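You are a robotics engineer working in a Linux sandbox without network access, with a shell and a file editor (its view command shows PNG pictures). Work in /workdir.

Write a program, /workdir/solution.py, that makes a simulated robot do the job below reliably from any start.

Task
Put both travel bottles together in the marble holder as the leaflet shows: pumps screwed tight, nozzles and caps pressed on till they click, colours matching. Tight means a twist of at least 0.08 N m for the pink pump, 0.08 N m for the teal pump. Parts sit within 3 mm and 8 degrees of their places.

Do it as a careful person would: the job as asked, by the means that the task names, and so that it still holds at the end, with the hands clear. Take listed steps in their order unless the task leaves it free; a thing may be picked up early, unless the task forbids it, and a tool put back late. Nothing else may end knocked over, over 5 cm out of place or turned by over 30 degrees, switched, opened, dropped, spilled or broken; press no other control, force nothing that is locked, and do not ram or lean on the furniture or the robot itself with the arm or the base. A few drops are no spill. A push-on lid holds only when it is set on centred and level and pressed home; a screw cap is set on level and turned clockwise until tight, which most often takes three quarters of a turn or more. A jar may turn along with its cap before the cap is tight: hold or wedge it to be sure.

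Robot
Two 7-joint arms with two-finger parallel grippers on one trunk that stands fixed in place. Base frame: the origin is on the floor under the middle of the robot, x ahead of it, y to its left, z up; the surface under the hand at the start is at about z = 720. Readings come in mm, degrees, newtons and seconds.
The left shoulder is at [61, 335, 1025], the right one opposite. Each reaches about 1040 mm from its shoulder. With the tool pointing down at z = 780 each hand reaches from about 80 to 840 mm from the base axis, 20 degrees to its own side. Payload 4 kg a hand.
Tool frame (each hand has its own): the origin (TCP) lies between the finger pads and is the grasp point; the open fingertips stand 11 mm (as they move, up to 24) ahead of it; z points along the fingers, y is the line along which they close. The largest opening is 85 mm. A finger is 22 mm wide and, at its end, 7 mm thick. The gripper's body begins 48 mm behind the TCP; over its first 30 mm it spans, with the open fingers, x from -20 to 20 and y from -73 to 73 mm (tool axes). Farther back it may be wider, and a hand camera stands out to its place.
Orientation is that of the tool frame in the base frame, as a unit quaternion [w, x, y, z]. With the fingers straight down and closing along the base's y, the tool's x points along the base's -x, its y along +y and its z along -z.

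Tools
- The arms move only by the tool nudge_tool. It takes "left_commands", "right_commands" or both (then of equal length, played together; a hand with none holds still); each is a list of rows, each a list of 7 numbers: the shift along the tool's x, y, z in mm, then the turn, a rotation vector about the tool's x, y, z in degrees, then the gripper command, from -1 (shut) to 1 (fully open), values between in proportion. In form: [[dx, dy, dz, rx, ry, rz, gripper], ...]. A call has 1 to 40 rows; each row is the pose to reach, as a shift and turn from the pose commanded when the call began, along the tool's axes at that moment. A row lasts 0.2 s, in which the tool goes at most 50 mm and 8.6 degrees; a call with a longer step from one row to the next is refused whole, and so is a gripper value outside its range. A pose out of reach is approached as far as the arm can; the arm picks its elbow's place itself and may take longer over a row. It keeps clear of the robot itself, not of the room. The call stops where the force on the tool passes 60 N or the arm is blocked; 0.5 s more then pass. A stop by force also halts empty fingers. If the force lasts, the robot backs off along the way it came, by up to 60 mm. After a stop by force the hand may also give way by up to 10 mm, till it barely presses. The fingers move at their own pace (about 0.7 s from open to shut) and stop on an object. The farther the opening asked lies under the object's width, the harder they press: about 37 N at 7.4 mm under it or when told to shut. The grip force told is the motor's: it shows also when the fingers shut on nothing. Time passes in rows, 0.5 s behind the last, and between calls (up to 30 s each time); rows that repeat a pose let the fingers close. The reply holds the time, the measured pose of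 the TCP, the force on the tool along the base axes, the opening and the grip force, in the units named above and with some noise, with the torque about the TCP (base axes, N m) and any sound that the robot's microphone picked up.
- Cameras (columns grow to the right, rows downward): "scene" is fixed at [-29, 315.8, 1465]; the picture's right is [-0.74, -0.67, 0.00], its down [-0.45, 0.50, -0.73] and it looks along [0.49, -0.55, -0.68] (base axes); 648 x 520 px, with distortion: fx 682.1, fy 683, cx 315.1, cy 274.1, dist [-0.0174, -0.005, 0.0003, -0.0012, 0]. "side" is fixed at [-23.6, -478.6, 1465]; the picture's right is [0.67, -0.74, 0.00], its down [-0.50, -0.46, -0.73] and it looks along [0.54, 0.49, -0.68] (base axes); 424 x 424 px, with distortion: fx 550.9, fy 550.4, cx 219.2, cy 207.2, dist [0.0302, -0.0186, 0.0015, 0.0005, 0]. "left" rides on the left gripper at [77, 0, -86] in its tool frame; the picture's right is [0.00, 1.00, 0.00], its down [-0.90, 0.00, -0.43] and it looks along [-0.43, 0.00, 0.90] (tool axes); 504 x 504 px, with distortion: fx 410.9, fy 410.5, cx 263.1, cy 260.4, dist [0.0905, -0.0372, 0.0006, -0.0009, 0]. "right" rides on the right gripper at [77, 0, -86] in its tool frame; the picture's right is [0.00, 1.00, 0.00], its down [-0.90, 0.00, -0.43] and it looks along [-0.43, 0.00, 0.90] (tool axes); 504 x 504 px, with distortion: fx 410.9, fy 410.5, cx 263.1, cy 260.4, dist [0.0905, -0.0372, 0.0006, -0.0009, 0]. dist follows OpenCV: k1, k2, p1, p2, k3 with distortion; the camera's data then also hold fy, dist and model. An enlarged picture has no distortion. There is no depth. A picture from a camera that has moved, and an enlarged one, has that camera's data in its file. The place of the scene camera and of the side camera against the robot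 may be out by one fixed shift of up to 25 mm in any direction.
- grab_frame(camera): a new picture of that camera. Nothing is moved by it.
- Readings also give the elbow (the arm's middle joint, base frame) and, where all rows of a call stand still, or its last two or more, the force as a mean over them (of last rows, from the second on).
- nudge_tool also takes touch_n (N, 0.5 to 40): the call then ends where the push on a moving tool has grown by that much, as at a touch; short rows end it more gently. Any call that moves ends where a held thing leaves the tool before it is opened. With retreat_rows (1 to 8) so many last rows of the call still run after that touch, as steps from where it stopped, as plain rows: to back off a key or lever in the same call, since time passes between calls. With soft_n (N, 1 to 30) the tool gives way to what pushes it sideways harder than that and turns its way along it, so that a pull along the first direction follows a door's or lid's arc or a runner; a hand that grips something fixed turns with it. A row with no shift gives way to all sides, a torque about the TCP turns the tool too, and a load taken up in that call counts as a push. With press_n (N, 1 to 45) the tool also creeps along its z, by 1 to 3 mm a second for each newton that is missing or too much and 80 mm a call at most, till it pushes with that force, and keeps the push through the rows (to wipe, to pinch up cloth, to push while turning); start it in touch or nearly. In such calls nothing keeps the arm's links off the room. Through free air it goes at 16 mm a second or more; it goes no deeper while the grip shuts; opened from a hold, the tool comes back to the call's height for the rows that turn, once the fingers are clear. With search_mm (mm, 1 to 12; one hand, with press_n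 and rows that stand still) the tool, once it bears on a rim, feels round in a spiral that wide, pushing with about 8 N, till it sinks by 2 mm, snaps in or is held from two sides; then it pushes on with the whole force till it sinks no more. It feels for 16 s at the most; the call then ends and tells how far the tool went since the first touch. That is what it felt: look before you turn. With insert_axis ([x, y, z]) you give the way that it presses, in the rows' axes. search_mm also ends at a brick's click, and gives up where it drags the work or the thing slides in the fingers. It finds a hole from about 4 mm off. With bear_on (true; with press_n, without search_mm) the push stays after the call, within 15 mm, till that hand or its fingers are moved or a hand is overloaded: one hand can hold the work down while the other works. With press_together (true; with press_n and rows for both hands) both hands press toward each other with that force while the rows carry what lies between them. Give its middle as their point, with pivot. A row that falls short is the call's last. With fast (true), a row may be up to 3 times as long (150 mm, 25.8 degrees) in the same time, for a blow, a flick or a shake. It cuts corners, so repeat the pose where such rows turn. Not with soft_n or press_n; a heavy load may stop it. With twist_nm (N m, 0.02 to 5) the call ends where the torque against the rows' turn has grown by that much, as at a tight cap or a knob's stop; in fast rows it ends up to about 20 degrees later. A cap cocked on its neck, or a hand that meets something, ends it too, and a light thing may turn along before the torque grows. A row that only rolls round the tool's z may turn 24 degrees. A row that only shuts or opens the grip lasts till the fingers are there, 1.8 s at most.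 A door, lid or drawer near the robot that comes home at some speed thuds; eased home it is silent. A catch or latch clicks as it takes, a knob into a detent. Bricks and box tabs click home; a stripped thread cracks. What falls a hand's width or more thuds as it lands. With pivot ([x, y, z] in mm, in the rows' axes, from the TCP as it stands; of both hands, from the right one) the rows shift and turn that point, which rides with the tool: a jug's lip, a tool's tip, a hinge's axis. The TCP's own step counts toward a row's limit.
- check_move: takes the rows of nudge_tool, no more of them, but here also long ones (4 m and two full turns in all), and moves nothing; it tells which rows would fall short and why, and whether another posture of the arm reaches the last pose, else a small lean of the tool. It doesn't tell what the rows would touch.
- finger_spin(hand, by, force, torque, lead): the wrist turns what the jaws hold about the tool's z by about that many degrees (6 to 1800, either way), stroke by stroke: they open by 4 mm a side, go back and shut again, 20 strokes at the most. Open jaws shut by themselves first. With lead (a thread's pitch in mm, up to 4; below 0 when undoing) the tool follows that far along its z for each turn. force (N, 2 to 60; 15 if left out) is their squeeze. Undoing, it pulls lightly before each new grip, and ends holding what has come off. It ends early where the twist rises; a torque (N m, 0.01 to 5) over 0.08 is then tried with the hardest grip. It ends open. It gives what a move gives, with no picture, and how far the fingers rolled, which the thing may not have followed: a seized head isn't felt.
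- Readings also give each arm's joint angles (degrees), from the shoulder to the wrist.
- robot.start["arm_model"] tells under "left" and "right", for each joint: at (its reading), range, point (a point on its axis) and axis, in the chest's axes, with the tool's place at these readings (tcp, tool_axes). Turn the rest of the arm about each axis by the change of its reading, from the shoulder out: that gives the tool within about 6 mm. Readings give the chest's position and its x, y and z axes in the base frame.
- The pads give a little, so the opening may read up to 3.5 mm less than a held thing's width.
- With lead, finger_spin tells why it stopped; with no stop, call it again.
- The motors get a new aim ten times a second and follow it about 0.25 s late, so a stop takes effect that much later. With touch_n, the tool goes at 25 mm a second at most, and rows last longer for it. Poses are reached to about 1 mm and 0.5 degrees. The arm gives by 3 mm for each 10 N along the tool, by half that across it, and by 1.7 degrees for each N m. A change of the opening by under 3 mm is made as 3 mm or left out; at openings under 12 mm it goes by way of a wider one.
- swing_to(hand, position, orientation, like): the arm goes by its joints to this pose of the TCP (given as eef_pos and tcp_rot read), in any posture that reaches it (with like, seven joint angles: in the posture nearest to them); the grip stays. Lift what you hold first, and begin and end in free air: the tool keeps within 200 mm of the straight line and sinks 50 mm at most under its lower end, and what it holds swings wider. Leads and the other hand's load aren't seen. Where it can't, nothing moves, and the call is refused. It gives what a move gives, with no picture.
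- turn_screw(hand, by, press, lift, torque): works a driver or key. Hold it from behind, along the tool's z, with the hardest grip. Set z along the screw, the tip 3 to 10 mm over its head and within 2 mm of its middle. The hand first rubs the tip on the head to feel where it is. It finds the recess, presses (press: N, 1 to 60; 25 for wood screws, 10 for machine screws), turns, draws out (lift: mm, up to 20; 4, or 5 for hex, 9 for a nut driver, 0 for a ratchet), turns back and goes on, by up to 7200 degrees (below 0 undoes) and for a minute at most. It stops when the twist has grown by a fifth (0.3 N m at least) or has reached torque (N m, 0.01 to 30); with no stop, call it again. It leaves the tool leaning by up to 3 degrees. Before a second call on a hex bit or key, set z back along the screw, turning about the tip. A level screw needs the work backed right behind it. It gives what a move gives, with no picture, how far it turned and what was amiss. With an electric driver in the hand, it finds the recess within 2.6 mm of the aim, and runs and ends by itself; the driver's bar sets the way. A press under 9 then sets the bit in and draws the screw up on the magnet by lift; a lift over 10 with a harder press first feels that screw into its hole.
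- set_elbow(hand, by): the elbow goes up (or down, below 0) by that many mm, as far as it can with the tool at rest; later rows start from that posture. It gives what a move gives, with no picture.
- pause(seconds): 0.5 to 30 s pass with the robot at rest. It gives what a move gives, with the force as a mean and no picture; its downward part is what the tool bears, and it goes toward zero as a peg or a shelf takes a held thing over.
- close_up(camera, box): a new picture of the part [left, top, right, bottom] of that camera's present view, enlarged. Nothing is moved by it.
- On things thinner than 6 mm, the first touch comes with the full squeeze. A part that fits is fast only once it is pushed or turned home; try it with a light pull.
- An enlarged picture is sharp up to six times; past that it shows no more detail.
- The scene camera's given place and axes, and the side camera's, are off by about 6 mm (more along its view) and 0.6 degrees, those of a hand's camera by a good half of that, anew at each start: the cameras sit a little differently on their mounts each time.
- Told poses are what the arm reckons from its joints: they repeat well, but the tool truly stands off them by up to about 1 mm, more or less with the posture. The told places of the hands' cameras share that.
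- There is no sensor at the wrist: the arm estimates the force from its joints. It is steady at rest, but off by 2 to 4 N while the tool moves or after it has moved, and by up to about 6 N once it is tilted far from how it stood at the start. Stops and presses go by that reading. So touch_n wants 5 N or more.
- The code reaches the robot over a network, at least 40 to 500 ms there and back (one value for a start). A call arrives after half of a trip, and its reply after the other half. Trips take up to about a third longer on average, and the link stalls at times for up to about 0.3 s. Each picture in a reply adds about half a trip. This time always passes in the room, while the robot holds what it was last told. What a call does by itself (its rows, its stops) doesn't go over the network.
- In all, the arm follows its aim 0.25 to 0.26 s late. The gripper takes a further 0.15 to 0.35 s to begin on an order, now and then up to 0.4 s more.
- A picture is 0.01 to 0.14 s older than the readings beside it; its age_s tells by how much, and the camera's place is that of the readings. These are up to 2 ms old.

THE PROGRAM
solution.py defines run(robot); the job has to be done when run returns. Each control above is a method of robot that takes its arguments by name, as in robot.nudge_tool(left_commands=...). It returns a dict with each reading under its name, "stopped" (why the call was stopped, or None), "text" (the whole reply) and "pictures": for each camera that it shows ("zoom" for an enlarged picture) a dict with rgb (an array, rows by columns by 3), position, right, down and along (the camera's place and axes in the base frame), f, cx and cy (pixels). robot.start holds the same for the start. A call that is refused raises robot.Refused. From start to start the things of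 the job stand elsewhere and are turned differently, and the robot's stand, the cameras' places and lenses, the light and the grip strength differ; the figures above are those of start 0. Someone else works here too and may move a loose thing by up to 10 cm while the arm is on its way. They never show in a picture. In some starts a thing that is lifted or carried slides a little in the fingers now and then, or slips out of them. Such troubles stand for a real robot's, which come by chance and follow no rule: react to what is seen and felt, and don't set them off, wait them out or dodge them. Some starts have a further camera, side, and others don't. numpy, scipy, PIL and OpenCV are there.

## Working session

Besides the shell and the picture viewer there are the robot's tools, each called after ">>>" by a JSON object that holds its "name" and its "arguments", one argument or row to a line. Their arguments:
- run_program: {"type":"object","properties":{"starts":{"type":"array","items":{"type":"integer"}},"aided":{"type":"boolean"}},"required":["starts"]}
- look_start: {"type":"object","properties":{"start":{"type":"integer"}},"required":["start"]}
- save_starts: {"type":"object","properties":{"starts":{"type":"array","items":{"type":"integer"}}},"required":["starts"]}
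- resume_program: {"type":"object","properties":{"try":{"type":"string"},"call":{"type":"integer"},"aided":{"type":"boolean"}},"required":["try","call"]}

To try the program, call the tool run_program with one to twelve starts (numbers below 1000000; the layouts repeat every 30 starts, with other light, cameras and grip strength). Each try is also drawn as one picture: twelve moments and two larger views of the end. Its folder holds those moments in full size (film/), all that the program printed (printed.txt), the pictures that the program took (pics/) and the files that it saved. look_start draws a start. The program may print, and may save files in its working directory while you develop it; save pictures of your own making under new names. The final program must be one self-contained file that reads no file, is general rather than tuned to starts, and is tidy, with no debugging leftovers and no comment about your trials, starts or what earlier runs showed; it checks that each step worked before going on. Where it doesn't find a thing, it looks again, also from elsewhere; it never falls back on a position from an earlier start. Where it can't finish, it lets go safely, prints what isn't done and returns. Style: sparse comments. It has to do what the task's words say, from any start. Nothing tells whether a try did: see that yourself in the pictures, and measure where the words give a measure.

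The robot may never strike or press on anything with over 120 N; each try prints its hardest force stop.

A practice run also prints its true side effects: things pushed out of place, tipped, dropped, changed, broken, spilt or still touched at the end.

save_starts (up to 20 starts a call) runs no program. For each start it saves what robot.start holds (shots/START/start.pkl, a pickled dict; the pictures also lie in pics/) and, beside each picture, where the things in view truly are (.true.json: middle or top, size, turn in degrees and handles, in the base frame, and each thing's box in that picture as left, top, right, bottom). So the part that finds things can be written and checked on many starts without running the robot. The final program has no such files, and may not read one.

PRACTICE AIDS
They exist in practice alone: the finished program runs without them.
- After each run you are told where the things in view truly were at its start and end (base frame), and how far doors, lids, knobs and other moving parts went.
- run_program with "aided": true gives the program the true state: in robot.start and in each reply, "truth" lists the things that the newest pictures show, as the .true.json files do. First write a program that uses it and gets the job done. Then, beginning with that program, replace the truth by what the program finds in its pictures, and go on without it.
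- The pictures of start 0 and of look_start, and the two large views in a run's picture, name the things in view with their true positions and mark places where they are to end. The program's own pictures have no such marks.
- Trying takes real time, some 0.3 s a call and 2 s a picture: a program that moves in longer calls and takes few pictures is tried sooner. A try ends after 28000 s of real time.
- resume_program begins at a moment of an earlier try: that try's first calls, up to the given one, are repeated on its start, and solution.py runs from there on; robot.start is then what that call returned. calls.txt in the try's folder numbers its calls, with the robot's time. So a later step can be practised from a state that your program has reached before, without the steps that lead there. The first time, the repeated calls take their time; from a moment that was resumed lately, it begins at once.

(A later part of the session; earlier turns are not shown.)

```bash
cd /workdir && wc -l src/*.py && cat src/a_shapes.py
```

```text
  148 src/a_shapes.py
  397 src/b_vision.py
  264 src/c_arm.py
  704 src/d_job.py
 1513 total
"""Puts the two travel bottles together in the marble holder. Lengths in mm, angles in degrees."""
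from collections import namedtuple
from functools import cached_property

import cv2
import numpy as np
from scipy.ndimage import gaussian_filter1d, map_coordinates
from scipy.optimize import least_squares
from scipy.spatial import cKDTree
from scipy.spatial.transform import Rotation

TABLE = 720.0
UP = np.array([0.0, 0.0, 1.0])
COLOURS = ("pink", "teal")


class Trouble(Exception):
    """A step did not work; it may be tried again."""


def spin(vector):
    return Rotation.from_rotvec(vector, degrees=True).as_matrix()


def rotvec(R):
    return Rotation.from_matrix(R).as_rotvec(degrees=True)


def turned(yaw, tilt=0.0):
    """A tilt about y, then a turn about z."""
    a, b = np.radians([yaw, tilt])
    ca, sa, cb, sb = np.cos(a), np.sin(a), np.cos(b), np.sin(b)
    return np.array([[ca * cb, -sa, ca * sb], [sa * cb, ca, sa * sb], [-sb, 0, cb]])


def bearing(v):
    return np.degrees(np.arctan2(v[1], v[0]))


def wrap(angle, period=360):
    return (angle + period / 2) % period - period / 2


def norm(v):
    return np.linalg.norm(v, axis=-1)


def unit(v):
    return v / (norm(v)[..., None] + 1e-12)


# ---------------------------------------------------------------- shapes

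def cylinder(r, low, high, bevel=0.0):
    a = np.linspace(0, 2 * np.pi, 48, endpoint=False)
    rings = [(r, low), (r, high - bevel)] + [(r - .3 * bevel, high - .3 * bevel), (r - bevel, high)] * (bevel > 0)
    return np.vstack([np.c_[s * np.cos(a), s * np.sin(a), np.full(48, z)] for s, z in rings])


def block(a, b, low, high, corner=0.0):
    points = np.array([[i * (a - corner), j * (b - corner), z]
                       for i in (1, -1) for j in (1, -1) for z in (low + corner, high - corner)])
    if corner:
        around = unit(np.mgrid[-1:2, -1:2, -1:2].reshape(3, -1).T.astype(float))
        points = (points[:, None] + corner * around).reshape(-1, 3)
    return points


def skin(a, b, low, high, round_=False):
    """Points on the surface of a block or a cylinder, for collision checks."""
    axes = [np.linspace(lo, hi, int((hi - lo) / 4) + 2) for lo, hi in ((-a, a), (-b, b), (low, high))]
    P = np.stack(np.meshgrid(*axes), -1).reshape(-1, 3)
    P = P[(abs(P[:, 0]) == a) | (abs(P[:, 1]) == b) | (P[:, 2] == low) | (P[:, 2] == high)]
    if round_:
        P[:, :2] = unit(P[:, :2]) * abs(P[:, :2]).max(1)[:, None]
    return P


# solids: the coloured convex pieces; foot and radius: height of the origin standing and lying;
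# standing and lying: the turns about the vertical that look different
Kind = namedtuple("Kind", "solids skin foot radius standing lying")
KINDS = {
    "bottle": Kind([block(17, 17, -29, 29, 3), cylinder(8.6, 29, 41, 1.5)],
                   np.vstack([skin(17, 17, -29, 29), skin(9, 9, 29, 41, True)]),
                   29, 17, range(0, 90, 15), range(0, 360, 20)),
    "pump": Kind([cylinder(13.45, -8.35, 8.35)],
                 np.vstack([skin(13.5, 13.5, -8.4, 8.4, True), skin(10, 10, 8.4, 14.6, True),
                            skin(2.2, 2.2, -56.5, 22.5, True)]),
                 56.5, 13.45, (), range(0, 180, 10)),
    "nozzle": Kind([cylinder(7.9, -7.5, 7.5, 1)], skin(8, 8, -7.5, 7.5, True), 7.5, 7.9, (0,), range(0, 180, 15)),
    "cap": Kind([cylinder(13.45, -13.25, 13.25, 1.3)], skin(13.5, 13.5, -13.25, 13.25, True),
                13.25, 13.45, (0,), range(0, 180, 15)),
    "label": Kind([block(20, 4.5, 0, 0)], None, 27.2, 0, range(0, 180, 10), ()),
    "holder": Kind([], skin(72, 34, -27.2, 0), 27.2, 34, (), ()),
    "rest": Kind([block(50, 24, -29, 29, 1)], skin(50, 24, -29, 29), 29, 24, range(0, 180, 10), ()),
}
PARTS = ("bottle", "pump", "nozzle", "cap")
FERRULE = cylinder(10, 8.35, 14.6)
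TUBE = np.outer(np.arange(24, 56, 3), -UP)
POCKET = {"pink": np.array([-40.0, 0, 0]), "teal": np.array([40.0, 0, 0])}
LABEL = np.array([0.0, -26, 0])
SEATED = {"bottle": TABLE + 37, "pump": TABLE + 74, "nozzle": TABLE + 96, "cap": TABLE + 96}
PUMP_LOOSE = TABLE + 82


class Thing:
    def __init__(self, colour, kind, R, p):
        self.colour, self.kind, self.shape = colour, kind, KINDS[kind]
        self.R, self.p = np.array(R, float), np.array(p, float)
        self.hidden_below = -np.inf

    def __str__(self):
        return f"{self.colour} {self.kind}"

    def at(self, R, p):
        return Thing(self.colour, self.kind, R, p)

    def place(self, points):
        return points @ self.R.T + self.p

    def solids(self):
        if self.kind == "holder":
            return [(c, self.place(KINDS["label"].solids[0] + POCKET[c] + LABEL)) for c in COLOURS]
        solids = [(self.colour, s) for s in self.shape.solids] + [("wood", FERRULE)] * (self.kind == "pump")
        return [(c, np.maximum(self.place(s), [-np.inf, -np.inf, self.hidden_below])) for c, s in solids]

    @property
    def lying(self):
        return abs(self.R[2, 2]) < .5

    @property
    def yaw(self):
        return bearing(self.R[:, 2 if self.lying else 0])

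    @property
    def lean(self):
        return np.degrees(np.arccos(np.clip(self.R[2, 2], -1, 1)))


def poses_of(things):
    return [(t, t.R, t.p) for t in things]


def restore(poses):
    for thing, R, p in poses:
        thing.R, thing.p = R, p
```

```bash
cd /workdir && cat src/b_vision.py
```

```text
# ---------------------------------------------------------------- vision

class Lens:
    """How a hand camera truly sits on its mount: shift and turn in its own axes."""

    def __init__(self):
        self.error = np.zeros(6)
        self.calibrated = False
        self.casts = []

    @property
    def white(self):
        return np.median(self.casts, 0) if self.casts else np.zeros(2)


class View:
    """One picture, freed of distortion and colour cast."""

    def __init__(self, picture, lens):
        self.lens, self.f = lens, picture["f"]
        self.centre = np.array([picture["cx"], picture["cy"]], float)
        self.K = np.array([[self.f, 0, picture["cx"]], [0, self.f, picture["cy"]], [0, 0, 1]])
        u, _, vt = np.linalg.svd(np.array([picture["right"], picture["down"], picture["along"]], float))
        self.told = u @ vt, np.array(picture["position"], float)
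        rgb = np.asarray(picture["rgb"])
        self.size = np.array(rgb.shape[1::-1])
        self.valid = np.ones(rgb.shape[:2], np.uint8)
        if "dist" in picture:
            K = self.K.copy()
            K[1, 1] = picture.get("fy", self.f)
            maps = cv2.initUndistortRectifyMap(K, np.array(picture["dist"], float), None, self.K,
                                               rgb.shape[1::-1], cv2.CV_32FC1)
            rgb = cv2.remap(rgb, *maps, cv2.INTER_LINEAR, borderMode=cv2.BORDER_REPLICATE)
            self.valid = cv2.remap(self.valid, *maps, cv2.INTER_NEAREST)
        self.valid = cv2.erode(self.valid, np.ones((5, 5)), borderValue=0)
        self.rgb = cv2.GaussianBlur(rgb, (0, 0), .7)
        self.outlines = {}

    def tint(self):
        x = self.rgb.astype(np.float32) + 10
        return np.log(x[..., ::2] / x[..., 1:2])

    def learn_white(self):
        tint = self.tint()
        grey = (abs(tint - self.lens.white).max(2) < .2) & (self.rgb[..., 1] > 40)
        if grey.mean() > .1:
            self.lens.casts.append(np.median(tint[grey], 0))

    @cached_property
    def masks(self):
        a, b = np.moveaxis(self.tint() - self.lens.white, 2, 0)
        return {"pink": (a + .65 * b > .25) & (b > .02), "teal": a < -.2, "wood": (b < -.22) & (a > .1)}

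    def pose(self):
        R, p = self.told
        return spin(self.lens.error[3:]) @ R, p + self.lens.error[:3] @ R

    def project(self, points, pose=None):
        R, p = pose or self.pose()
        q = (points - p) @ R.T
        return q[..., :2] / np.maximum(q[..., 2:], 1) * self.f + self.centre

    def scale(self, point):
        """Millimetres per pixel at a point."""
        R, p = self.pose()
        return max((point - p) @ R[2], 1) / self.f

    def shows(self, point, border=10):
        q = self.project(point)
        return (q > border).all() and (q < self.size - border).all()

    def channel(self, colour):
        r, g, b = np.moveaxis(self.rgb.astype(np.float32), 2, 0)
        r, b = r * np.exp(-self.lens.white[0]), b * np.exp(-self.lens.white[1])
        if colour == "white":
            return np.log(np.minimum(np.minimum(r, g), b) + 10)
        return {"pink": r - g + .65 * (b - g), "teal": g - r, "wood": r - b}[colour]

    @cached_property
    def whiteness(self):
        return self.channel("white")

    def blobs(self, colour):
        mask = cv2.morphologyEx(self.masks[colour].astype(np.uint8), cv2.MORPH_CLOSE, np.ones((3, 3)))
        mask = cv2.morphologyEx(mask, cv2.MORPH_OPEN, np.ones((2, 2)), anchor=(0, 0))
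        contours = cv2.findContours(np.roll(mask, (1, 1), (0, 1)), cv2.RETR_EXTERNAL, cv2.CHAIN_APPROX_NONE)[0]
        return [c[:, 0] for c in contours if cv2.contourArea(c) > 40]

    def outline(self, colour):
        """Points on the edges of that colour's patches, to a fraction of a pixel."""
        if colour not in self.outlines:
            level, found = self.channel(colour), [np.zeros((0, 2))]
            steps = np.arange(-4, 4.01, .25)
            for blob in self.blobs(colour):
                p = gaussian_filter1d(blob.astype(float), 2, axis=0, mode="wrap")
                n = unit(np.roll(p, -1, 0) - np.roll(p, 1, 0))[:, ::-1] * [-1, 1]
                profile = sample(level, p[:, None] + steps[:, None] * n[:, None])
                fall = np.maximum(profile[:, :-4] - profile[:, 4:], 0)
                fall = np.maximum(fall - .6 * fall.max(1, keepdims=True), 0)
                edge = p + n * (fall @ steps[2:-2] / (fall.sum(1) + 1e-9))[:, None]
                found.append(edge[self.valid[blob[:, 1], blob[:, 0]] > 0])
            self.outlines[colour] = np.vstack(found)
        return self.outlines[colour]

    def tube(self, pump, reach):
        """Where a thin white line runs within reach of a pump's tube, and its contrast."""
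        q = self.project(pump.place(TUBE))
        across = unit(q[-1] - q[0])[::-1] * [-1, 1] / self.scale(pump.place(TUBE[5]))
        steps = np.arange(-reach - 4, reach + 4.01, .25)
        profile = gaussian_filter1d(sample(self.whiteness, q[:, None] + steps[:, None] * across), 3, axis=1)
        ridge = profile[:, 16:-16] - np.maximum(profile[:, :-32], profile[:, 32:])
        crest = np.maximum(ridge - .5 * ridge.max(1, keepdims=True), 0)
        return q + (crest @ steps[16:-16] / (crest.sum(1) + 1e-9))[:, None] * across, ridge.max(1)

    def tube_end(self, pump):
        """How much longer than expected a pump's tube looks in front of its bottle; None if it doesn't show."""
        steps = np.arange(-16, 16.01, .25)
        across = unit(np.cross(pump.R[:, 2], pump.p - self.pose()[1]))
        line = pump.place(np.outer(pump.shape.foot + steps, -UP))
        redness = self.tint()[..., 0] * (1 if pump.colour == "pink" else -1)
        profile = sum(sample(redness, self.project(line + across * side)) for side in (-.8, 0, .8)) / 3
        rise = np.convolve(profile, np.sign(np.arange(16, -17, -1)) / 16, "valid")
        return steps[16 + rise.argmax()] if rise.max() > .15 else None

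    @cached_property
    def sightings(self):
        """For each colour and kind: how well each blob matches each resting pose, and where that would be."""
        R, p = pose = self.pose()
        found = {}
        for colour in self.masks:
            for blob in self.blobs(colour):
                if not self.valid[blob[:, 1], blob[:, 0]].all():
                    continue
                hull = cv2.convexHull(blob.astype(np.float32))
                area, middle = area_and_middle(hull)
                ray = np.r_[(middle - self.centre) / self.f, 1] @ R
                if ray[2] > -.3:
                    continue
                for kind in ("rest",) if colour == "wood" else PARTS + ("label",):
                    rows = []
                    for _, z, points in RESTING[kind]:
                        spot = p + ray * (z - p[2]) / ray[2]
                        model = cv2.convexHull(self.project(points + spot, pose).astype(np.float32))
                        size, centre = area_and_middle(model)
                        if not rows and not .3 < area / size < 3:
                            break
                        moved = (model + (middle - centre)).astype(np.float32)
                        both = cv2.intersectConvexConvex(hull, moved)[0]
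                        through = np.r_[(2 * middle - centre - self.centre) / self.f, 1] @ R
                        rows.append([both / (area + size - both), *(p + through * (z - p[2]) / through[2])])
                    if rows and max(r[0] for r in rows) > .65:
                        found.setdefault((colour, kind), []).append(rows)
        return {key: np.array(rows) for key, rows in found.items()}


def resting_poses(shape):
    poses = [(turned(yaw), TABLE + shape.foot) for yaw in shape.standing]
    poses += [(turned(yaw, 90), TABLE + shape.radius) for yaw in shape.lying]
    return [(R, z, np.vstack(shape.solids) @ R.T) for R, z in poses]


RESTING = {kind: resting_poses(shape) for kind, shape in KINDS.items()}


def sample(image, q):
    return map_coordinates(image, [q[..., 1], q[..., 0]], order=1, mode="nearest")


def area_and_middle(polygon):
    m = cv2.moments(polygon)
    area = max(m["m00"], 1e-6)
    return area, np.array([m["m10"], m["m01"]]) / area


def candidates(views, colour, kind, tolerance):
    """Poses on the table that at least two views agree on, as (score, thing), best first."""
    seen = [(v, v.sightings[colour, kind]) for v in views if (colour, kind) in v.sightings]
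    if len(seen) < 2:
        return []
    found = []
    for k, (R, _, _) in enumerate(RESTING[kind]):
        seeds = np.vstack([rows[:, k] for _, rows in seen])
        for seed in seeds[seeds[:, 0] > .7]:
            votes = []
            for view, rows in seen:
                match = rows[:, k, 0] - .1 * (norm(rows[:, k, 1:] - seed[1:]) / tolerance) ** 2
                if match.max() > .65:
                    votes.append((match.max() - .65, rows[match.argmax(), k, 1:], view))
            if len(votes) > 1:
                weights = np.array([v[0] for v in votes]) ** 2
                p = np.average([v[1] for v in votes], 0, weights)
                found.append((weights.sum(), Thing(colour, kind, R, p), [v[2] for v in votes]))
    kept = []
    for score, thing, voters in sorted(found, key=lambda f: -f[0]):
        if any(norm(thing.p - other.p) < 20 for _, other in kept):
            continue
        if kind == "pump":
            ways = thing, thing.at(turned(180) @ thing.R, thing.p)
            contrast = [np.mean([np.median(v.tube(way, 5)[1]) for v in voters]) for way in ways]
            if max(contrast) < .12:
                continue
            score, thing = 1.5 * score, ways[np.argmax(contrast)]
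        kept.append((score, thing))
    return kept


def find(views, tolerance, allowed):
    """The best match for each thing of the job, by (colour, kind); no two share a place."""
    keys = [(c, k) for c in COLOURS for k in PARTS] + [("wood", "rest")]
    rivals = [c for key in keys for c in candidates(views, *key, tolerance) if allowed(c[1].p)]
    labels = [[c for c in candidates(views, colour, "label", tolerance) if allowed(c[1].p)] for colour in COLOURS]
    found, best = {}, 0
    for a, pink in labels[0]:
        for b, teal in labels[1]:
            yaw = bearing(teal.p - pink.p)
            if (abs(norm(teal.p - pink.p) - 80) < 4 + tolerance / 2 and a + b > best
                    and all(abs(wrap(t.yaw - yaw, 180)) < 16 for t in (pink, teal))):
                best, R = a + b, turned(yaw)
                found["marble", "holder"] = Thing("marble", "holder", R, (pink.p + teal.p) / 2 - R @ LABEL)
    taken = []
    for score, thing in sorted(rivals, key=lambda r: -r[0]):
        if score < .04 or any(t.colour == thing.colour and norm((t.p - thing.p)[:2]) < 16 for t in taken):
            continue
        taken.append(thing)
        found.setdefault((thing.colour, thing.kind), thing)
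    return found


def outside(corners, q):
    """Signed distance of image points from the convex hull of the corners."""
    hull = corners[cv2.convexHull(corners.astype(np.float32), returnPoints=False)[:, 0]]
    n = unit(np.roll(hull, -1, 0) - hull)[:, ::-1] * [1, -1]
    return (q @ n.T - (hull * n).sum(1)).max(1)


def fit(views, things, spreads, change, gates=(5, 2.5, 1.2, .7)):
    """Fits outlines of things to the views. change(x) sets their poses from deviations with these spreads."""
    spreads = np.array(spreads, float)
    x = np.zeros(len(spreads))

    def distances(view, pose, group, colour, q):
        return np.min([outside(view.project(s, pose), q) for t in group for c, s in t.solids() if c == colour], 0)

    def residuals(x):
        change(x * spreads)
        poses = {view: view.pose() for view in views}
        parts = [x]
        for view, group, colour, q, scale, weight in edges:
            if colour == "white":
                a, b = view.project(group[0].place(TUBE[[0, -1]]), poses[view])
                d = (q - a) @ (unit(b - a)[::-1] * [-1, 1])
            else:
                d = distances(view, poses[view], group, colour, q)
            d = d * scale / (gate / 3)
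            parts.append(np.sign(d) * np.sqrt(np.log1p(d * d)) * weight)
        return np.concatenate(parts)

    groups = []
    for thing in things:
        stack = next((g for g in groups if norm((g[0].p - thing.p)[:2]) < 8 and g[0].colour == thing.colour), None)
        stack.append(thing) if stack else groups.append([thing])
    for gate in gates:
        change(x * spreads)
        edges = []
        for view in views:
            for group in groups:
                if not view.shows(group[0].p, -100):
                    continue
                scale = view.scale(group[0].p)
                for colour in {c for t in group for c, _ in t.solids()}:
                    q = view.outline(colour)
                    q = q[abs(distances(view, view.pose(), group, colour, q)) * scale < gate]
                    if len(q) > 15:
                        edges.append((view, group, colour, q[::len(q) // 70 + 1], scale, .7))
                if group[0].kind == "pump" and len(group) == 1:
                    q, contrast = view.tube(group[0], max(gate, 1.5) + 1)
                    if (contrast > .1).sum() > 4:
                        edges.append((view, group, "white", q[contrast > .1], scale, 1.0))
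        x = least_squares(residuals, x, max_nfev=6, jac=lambda x: slopes(residuals, x)).x
    change(x * spreads)
    return x * spreads


def slopes(function, x):
    here = function(x)
    return np.array([(function(x + step) - here) / 1e-3 for step in np.eye(len(x)) * 1e-3]).T


def agreement(views, thing, others=(), within=.8):
    """The share of a thing's outline that the best view shows where it should be."""
    best = 0.0
    for view in views:
        if not view.shows(thing.p, -50):
            continue
        scale, hits = view.scale(thing.p), []
        solids = [(c, view.project(s)) for t in (thing, *others) for c, s in t.solids()]
        for i, (colour, corners) in enumerate(solids[:len(thing.solids())]):
            hull = cv2.convexHull(corners.astype(np.float32))[:, 0]
            hull = np.vstack([hull, hull[:1]])
            along = np.r_[0, np.cumsum(norm(np.diff(hull, axis=0)))]
            at = np.arange(0, along[-1], 1 / scale)
            q = np.c_[np.interp(at, along, hull[:, 0]), np.interp(at, along, hull[:, 1])]
            for _, cover in solids[:i] + solids[i + 1:]:
                q = q[outside(cover, q) > 0]
            edge = view.outline(colour)
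            hits.append(cKDTree(edge).query(q)[0] < within / scale + .5 if len(edge) else np.zeros(len(q)))
        best = max(best, np.concatenate(hits).mean() if sum(map(len, hits)) else 0.0)
    return best


def settle(views, things, lens=None, gates=(5, 2.5, 1.2, .7)):
    """Refines things that rest on the table; with a lens, its mounting too."""
    first = [(t.R, t.p) for t in things]

    def change(x):
        for thing, (R, p), (dx, dy, turn) in zip(things, first, x.reshape(-1, 3)):
            thing.R, thing.p = turned(turn) @ R, p + [dx, dy, 0]
        if lens:
            lens.error = x[-6:].copy()

    fit(views, things, [10, 10, 15] * len(things) + [3, 3, 3, .5, .5, .5] * bool(lens), change, gates)


def stereo(a, b):
    """Points on edges above the table, from two views side by side."""
    if (b.pose()[1] - a.pose()[1]) @ a.pose()[0][0] < 0:
        a, b = b, a
    (R, p), (_, q) = a.pose(), b.pose()
    right = unit(q - p)
    down = unit(np.cross(R[2], right))
    common = np.array([right, down, np.cross(right, down)])
    span = int(a.f * norm(q - p) / 150 / 16 + 1) * 16
    images = [cv2.warpPerspective(v.rgb, a.K @ common @ v.pose()[0].T @ np.linalg.inv(v.K), tuple(map(int, a.size)),
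                                  borderMode=cv2.BORDER_REPLICATE) for v in (a, b)]
    matcher = cv2.StereoSGBM_create(0, span, 5, 600, 2400, 1, 31, 15, 60, 1, cv2.STEREO_SGBM_MODE_HH)
    shift = matcher.compute(*[cv2.copyMakeBorder(i, 0, 0, span, 0, cv2.BORDER_REPLICATE) for i in images])
    shift = shift[:, span:] / 16
    texture = abs(cv2.Sobel(np.log(images[0].astype(np.float32) + 15), -1, 1, 0)).max(2) / 8
    v, u = np.nonzero((shift > 8) & (texture > .02) & (np.arange(a.size[0]) - shift > 8))
    depth = a.f * norm(q - p) / shift[v, u]
    points = p + (np.c_[(np.c_[u, v] - a.centre) / a.f, np.ones(len(u))] * depth[:, None]) @ common
    points = points[points[:, 2] > TABLE + 16]
    cells, count = np.unique(np.round(points / 3), axis=0, return_counts=True)
    return cells[count > 1] * 3


class Clutter:
    """Whatever else stands on the table: loose points, and leaning boards as planes."""

    def __init__(self, pairs):
        clouds = [c for c in (stereo(a, b) for a, b in pairs) if len(c)]
        points = np.vstack(clouds + [np.zeros((0, 3))])
        support = sum((cKDTree(c / [1, 1, 1.5]).query(points / [1, 1, 1.5])[0] < 6 for c in clouds), 0)
        self.boards = []
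        tall = points[points[:, 2] > TABLE + 80]
        random = np.random.default_rng(0)
        while len(tall) > 300 and len(self.boards) < 3:
            a, b, c = tall[random.integers(len(tall), size=(3, 400))]
            normals = unit(np.cross(b - a, c - a))
            normals *= np.sign(normals[:, 2:])
            near = abs(tall @ normals.T - (a * normals).sum(1)) < 3
            on = near[:, (near.sum(0) * (abs(normals[:, 2] - .6) < .25)).argmax()]
            if on.sum() < 200:
                break
            middle = tall[on].mean(0)
            n = np.linalg.svd(tall[on] - middle, full_matrices=False)[2][2]
            n *= np.sign(n[2])
            along = unit(np.cross(UP, n))
            ends = np.percentile((tall[on] - middle) @ along, [1, 99]) + [-50, 50]
            if abs(n[2] - .6) < .25:
                self.boards.append((middle, n, along, ends))
            tall = tall[abs((tall - middle) @ n) > 7]
        self.points = points[(support > 1) & (points[:, 2] < TABLE + 80) & self.in_front(points)]

    def in_front(self, points):
        free = np.ones(np.shape(points)[:-1], bool)
        for middle, n, along, (lo, hi) in self.boards:
            s = (points - middle) @ along
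            free &= ((points - middle) @ n > 9) | (s < lo) | (s > hi)
        return free

    def forget(self, things):
        """Drops the points that belong to things whose places are tracked."""
        known = cKDTree(np.vstack([t.place(t.shape.skin)[:, :2] for t in things]))
        points = self.points[known.query(self.points[:, :2])[0] > 12]
        self.points = points[cKDTree(points).query_ball_point(points, 12, return_length=True) > 14]

    def surface(self):
        parts = [self.points - [0, 0, drop] for drop in range(0, 80, 6)]
        for middle, n, along, (lo, hi) in self.boards:
            rise = np.cross(n, along) / np.cross(n, along)[2]
            s, z = np.meshgrid(np.arange(lo, hi, 10), np.arange(TABLE, TABLE + 275, 8) - middle[2])
            parts.append(middle + s.reshape(-1, 1) * along + z.reshape(-1, 1) * rise)
        points = np.vstack(parts)
        return np.unique(np.round(points[points[:, 2] >= TABLE] / 3), axis=0) * 3
```

```bash
cd /workdir && cat src/c_arm.py
```

```text
# ---------------------------------------------------------------- arms

DOWN = np.diag([-1.0, 1.0, -1.0])
CAMERA = np.array([77.0, 0.0, -86.0])
OPEN = 85.0
SKYLINE = TABLE + 122


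class Pose(namedtuple("Pose", "p yaw tilt")):
    """A tool pose: fingers down, tilted about their closing line, turned about the vertical."""

    @property
    def R(self):
        return turned(self.yaw, self.tilt) @ DOWN

    def moved(self, shift):
        return self._replace(p=self.p + shift)

    def toward(self, goal, share):
        return Pose(*[a + (b - a) * share for a, b in zip(self, goal)])

    def at_height(self, z):
        return self.moved(UP * (z - self.p[2]))

    def sighting(self, point, angle):
        """Shifted level, so that the camera has the point at that angle from the fingers' direction."""
        ray = self.R @ turned(0, -angle)[:, 2]
        eye = self.p + self.R @ CAMERA
        return self.moved(point - eye - ray * (point - eye)[2] / ray[2])


class Grip(namedtuple("Grip", "offset pitch")):
    """Where a part is in the tool's frame, and how far it is tilted against the tool."""

    def carrying(self, part, R, p):
        return part.at(R @ DOWN @ turned(0, self.pitch), p + R @ self.offset)

    def placing(self, point, yaw, tilt=0.0):
        pose = Pose(point, yaw, tilt - self.pitch)
        return pose.moved(-pose.R @ self.offset)


def fingertip(opening):
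    return 11 + 57 * (np.sqrt(1 - (opening / 114 - .105) ** 2) - .766)


def gripper_boxes(opening):
    """Lower and upper corners of the blocks that make up the y > 0 half of a hand."""
    tip, y = fingertip(opening), opening / 2
    return np.array([
        [[-11, y, tip - 22], [11, y + 7.5, tip]],
        [[-13.5, y, tip - 32], [13.5, y + 15, tip - 22]],
        [[-14, y, tip - 42], [14, y + 24, tip - 32]],
        [[-20, 0, -78], [20, y + 31, tip - 42]],
        [[-15, 0, -78], [15, y * .7 + 42, tip - 54]],
        [[-15, 0, -78], [15, y * .4 + 55, tip - 65]],
        [[-15, 0, -78], [15, y * .2 + 64, -58]],
        [[-40, 0, -150], [40, 70, -72]],
        [[30, 0, -130], [102, 25, -70]],
        [[-50, 0, -330], [95, 52, -140]]])


def underside(tilt, opening):
    """Height of the hand's lowest point, from the TCP."""
    up = Pose(0, 0, tilt).R[2]
    return (gripper_boxes(opening) * up).min(1).sum(1).min()


def clearance(pose, opening, points):
    q = (points - pose.p) @ pose.R
    q[:, 1] = abs(q[:, 1])
    q = q[(q[:, 1] < 100) & (abs(q[:, 0] - 25) < 105) & (q[:, 2] < 50)]
    gaps = [norm(np.maximum(np.maximum(lo - q, q - hi), 0)).min(initial=25) for lo, hi in gripper_boxes(opening)]
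    return min(gaps)


class Hand:
    def __init__(self, robot, side):
        self.robot, self.side, self.lens = robot, side, Lens()
        self.readings = dict(robot.start)
        model = robot.start["arm_model"][side]
        points, tcp = np.array(model["point"], float), np.array(model["tcp"], float)
        self.shoulder = np.array(robot.start["chest position"]) + points[1] @ np.array(robot.start["chest axes"])
        self.links = norm(np.diff([points[1], points[3], points[5], tcp], axis=0))
        self.roll_sign = np.sign(np.dot(model["axis"][6], tcp - points[5]))
        self.home = np.array([300, np.sign(self.shoulder[1]) * 480, TABLE + 360])
        self.opening, self.part, self.grip, self.heard = OPEN, None, None, ""
        self.mishaps, self.skyline = [], SKYLINE
        self.reckon()

    def read(self, name):
        return np.array(self.readings[f"{self.side}_{name}"], float)

    def measured(self):
        w, x, y, z = self.read("tcp_rot")
        return Rotation.from_quat([x, y, z, w]).as_matrix(), self.read("eef_pos")

    def reckon(self):
        """Takes the pose from the readings; the last joint tells how the wrist is wound."""
        R, p = self.aim = self.measured()
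        self.samples = 0
        forearm = p - self.links[2] * R[:, 2] - self.read("elbow")
        wound = bearing(forearm) + 180 - self.roll_sign * self.read("joint angles")[6]
        yaw = wound + wrap(bearing(R[:, 1]) - 90 - wound)
        self.pose = Pose(p, yaw, np.degrees(np.arctan2(R[2, 0], -R[2, 2])))

    def wind(self, pose):
        """The same pose, with the count of turns at which the wrist can hold it."""
        azimuth = bearing(pose.p - self.links[2] * pose.R[:, 2] - self.shoulder)
        return pose._replace(yaw=azimuth + (pose.yaw - azimuth) % 360)

    def elbow_for(self, wrist):
        upper, fore, _ = self.links
        d, out = norm(wrist - self.shoulder), unit(wrist - self.shoulder)
        along = (upper ** 2 - fore ** 2 + d ** 2) / (2 * d)
        return self.shoulder + along * out + unit(UP - out[2] * out) * np.sqrt(max(upper ** 2 - along ** 2, 0))

    def ease(self, *poses):
        """Roughly the degrees left to the nearest joint limit; below 0 is out of reach."""
        margins = [30.0]
        for pose in poses:
            x, y, z = pose.R.T
            wrist = pose.p - self.links[2] * z
            forearm = unit(wrist - self.elbow_for(wrist))
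            d, bend = norm(wrist - self.shoulder), np.degrees(np.arccos(forearm @ z))
            level = (pose.yaw - bearing(wrist - self.shoulder)) % 360
            swing = wrap(np.degrees(np.arctan2(-forearm @ y, -forearm @ x)) - level)
            apart = min(norm((p - self.home * [1, -1, 1])[:2]) for p in (pose.p, wrist))
            margins += [(self.links[:2].sum() - 8 - d) / 2, (d - 290) / 3, 110 - bend, bend - 18, 85 - abs(swing),
                        168 - abs(level + swing - 180), 168 - abs(level - 180), (apart - 220) / 2, wrist[0] - 130]
            if any(norm(pose.p - m.p) < 40 and abs(wrap(pose.yaw - m.yaw)) < 20 and abs(pose.tilt - m.tilt) < 6
                   for m in self.mishaps):
                margins.append(.5)
        return min(margins)

    def call(self, name, **arguments):
        try:
            reply = getattr(self.robot, name)(**arguments)
        except self.robot.Refused as refusal:
            raise Trouble(f"{name} was refused: {refusal}")
        self.readings.update(reply)
        self.heard += str(reply.get("heard") or "")
        return reply

    def send(self, steps, **options):
        rows = [[*map(float, step), float(self.opening / (OPEN / 2) - 1)] for step in steps]
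        return self.call("nudge_tool", **{f"{self.side}_commands": rows}, **options)

    def move(self, goal, pace=40, again=True, **options):
        """Goes in a straight line; tells whether a touch that was asked for ended it."""
        start = self.pose
        angle = np.hypot(goal.yaw - start.yaw, goal.tilt - start.tilt)
        if angle > 160:
            self.move(start.toward(goal, .5), pace)
            return self.move(goal, pace)
        R, p = self.aim
        count = int(np.clip(1.5 * max(norm(goal.p - p) / pace, angle / 8) + 1.5, 1, 38))
        t = np.arange(1, count + 1) / count
        path = [start._replace(p=p).toward(goal, s) for s in (t if options else np.r_[t * t * (3 - 2 * t), 1])]
        stop = self.send([[*(q.p - p) @ R, *rotvec(R.T @ q.R)] for q in path], **options).get("stopped")
        now_R, now_p = self.measured()
        if stop or norm(now_p - goal.p) > 3.5 or norm(rotvec(goal.R.T @ now_R)) > 3:
            self.reckon()
            if options and "as much as was asked" in str(stop):
                return True
            if "left the tool" in str(stop):
                raise Trouble(f"the {self.part} slipped out of the fingers")
            if again and not stop:
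                return self.move(goal, pace, False, **options)
            self.mishaps.append(goal)
            raise Trouble(f"the {self.side} hand did not get there: {stop or 'out of reach'}")
        # each move lands a little off the commanded pose, so that pose is tracked by a running mean
        self.samples = min(self.samples + 1, 5)
        self.aim = (goal.R @ spin(rotvec(goal.R.T @ now_R) / self.samples), goal.p + (now_p - goal.p) / self.samples)
        self.pose = goal
        return False

    def lower(self, goal, force=7):
        """Feels its way to the goal; gives the distance by which a touch kept it short."""
        self.move(goal, 5, touch_n=force)
        return self.read("eef_pos")[2] - goal.p[2]

    def reach(self, goal, what):
        if self.lower(self.wind(goal), 8) > 2.5:
            self.mishaps.append(goal)
            raise Trouble(f"the hand met something at the {what}")

    def press(self, force):
        self.send([[0] * 6] * 5, press_n=force)
        self.reckon()

    def set_opening(self, opening):
        if opening != self.opening:
            self.opening = float(np.clip(opening, 0, OPEN))
            self.send([[0] * 6] * 2)

    def cruise(self, tilt, part=None, grip=None):
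        """The TCP's height at which the hand and its load pass over everything on the table."""
        part, grip = part or self.part, grip or self.grip
        if not part:
            return SKYLINE - underside(tilt, 30)
        load = grip.carrying(part, Pose(0, 0, tilt).R, 0).place(part.shape.skin)
        return self.skyline - min(underside(tilt, 30), load[:, 2].min())

    def rise(self):
        height = self.cruise(self.pose.tilt)
        if self.pose.p[2] < height - 3:
            self.move(self.pose.at_height(height), 25 if self.part else 40)

    def travel(self, goal):
        """Goes over everything, with the fingers straightened on the way where the wrist needs that."""
        self.rise()
        start, goal = self.pose, self.wind(goal)
        level = [start.toward(goal, s)._replace(tilt=0.0) for s in (0, .5, 1)]
        first, middle, last = [p.at_height(max(p.p[2], self.cruise(0))) for p in level]
        enough = min(self.ease(start, goal), 5) - 1

        def merit(route):
            return min(enough, self.ease(*[a.toward(b, s) for a, b in zip([start] + route, route)
                                           for s in np.linspace(0, 1, 9)]))

        for pose in max(([goal], [middle, goal], [first, goal], [last, goal], [first, last, goal]), key=merit):
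            self.move(pose, 30 if self.part else 45)
        self.lift_elbow()

    @property
    def twisted(self):
        _, lean, twist, _, _, bend, _ = self.read("joint angles")
        return lean < -25 or abs(twist) > 100 or bend < 0

    def lift_elbow(self):
        _, lean, twist = self.read("joint angles")[:3]
        if lean > 15 and abs(twist) > 45:
            self.call("set_elbow", hand=self.side, by=150)

    def park(self):
        """Goes aside and takes up the usual posture."""
        azimuth = bearing(self.home - self.shoulder)
        pose = Pose(self.home, azimuth + 180, 0.0)
        if self.read("joint angles")[5] < 0:
            self.move(self.pose.at_height(self.home[2]))
        elif norm(self.pose.p - self.home) > 10:
            self.travel(pose)
        if abs(self.read("joint angles")[2]) > 25 or self.twisted:
            self.call("swing_to", hand=self.side, position=self.home.tolist(), like=[-abs(azimuth), 0, 0, 100, 0, 80, 0],
                      orientation=np.roll(Rotation.from_matrix(pose.R).as_quat(), 1).tolist())
            self.reckon()

    def look(self, point=None, size=0):
        """A picture; with a point, enlarged to show a field of that size around it."""
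        if point is not None:
            R, p = self.measured()
            first = self.robot.start["pictures"][self.side]
            q = ((point - p) @ R - CAMERA) @ turned(0, -25.5)
            side = len(first["rgb"])
            half = np.clip(first["f"] * size / 2 / q[2], side / 10, side / 2)
            middle = np.clip(np.array([q[1], -q[0]]) / q[2] * first["f"] + [first["cx"], first["cy"]],
                             half, side - half)
            if half < .4 * side:
                box = [int(v) for v in (*(middle - half), *(middle - half + int(2 * half)))]
                return View(self.call("close_up", camera=self.side, box=box)["pictures"]["zoom"], self.lens)
        return View(self.call("grab_frame", camera=self.side)["pictures"][self.side], self.lens)
```

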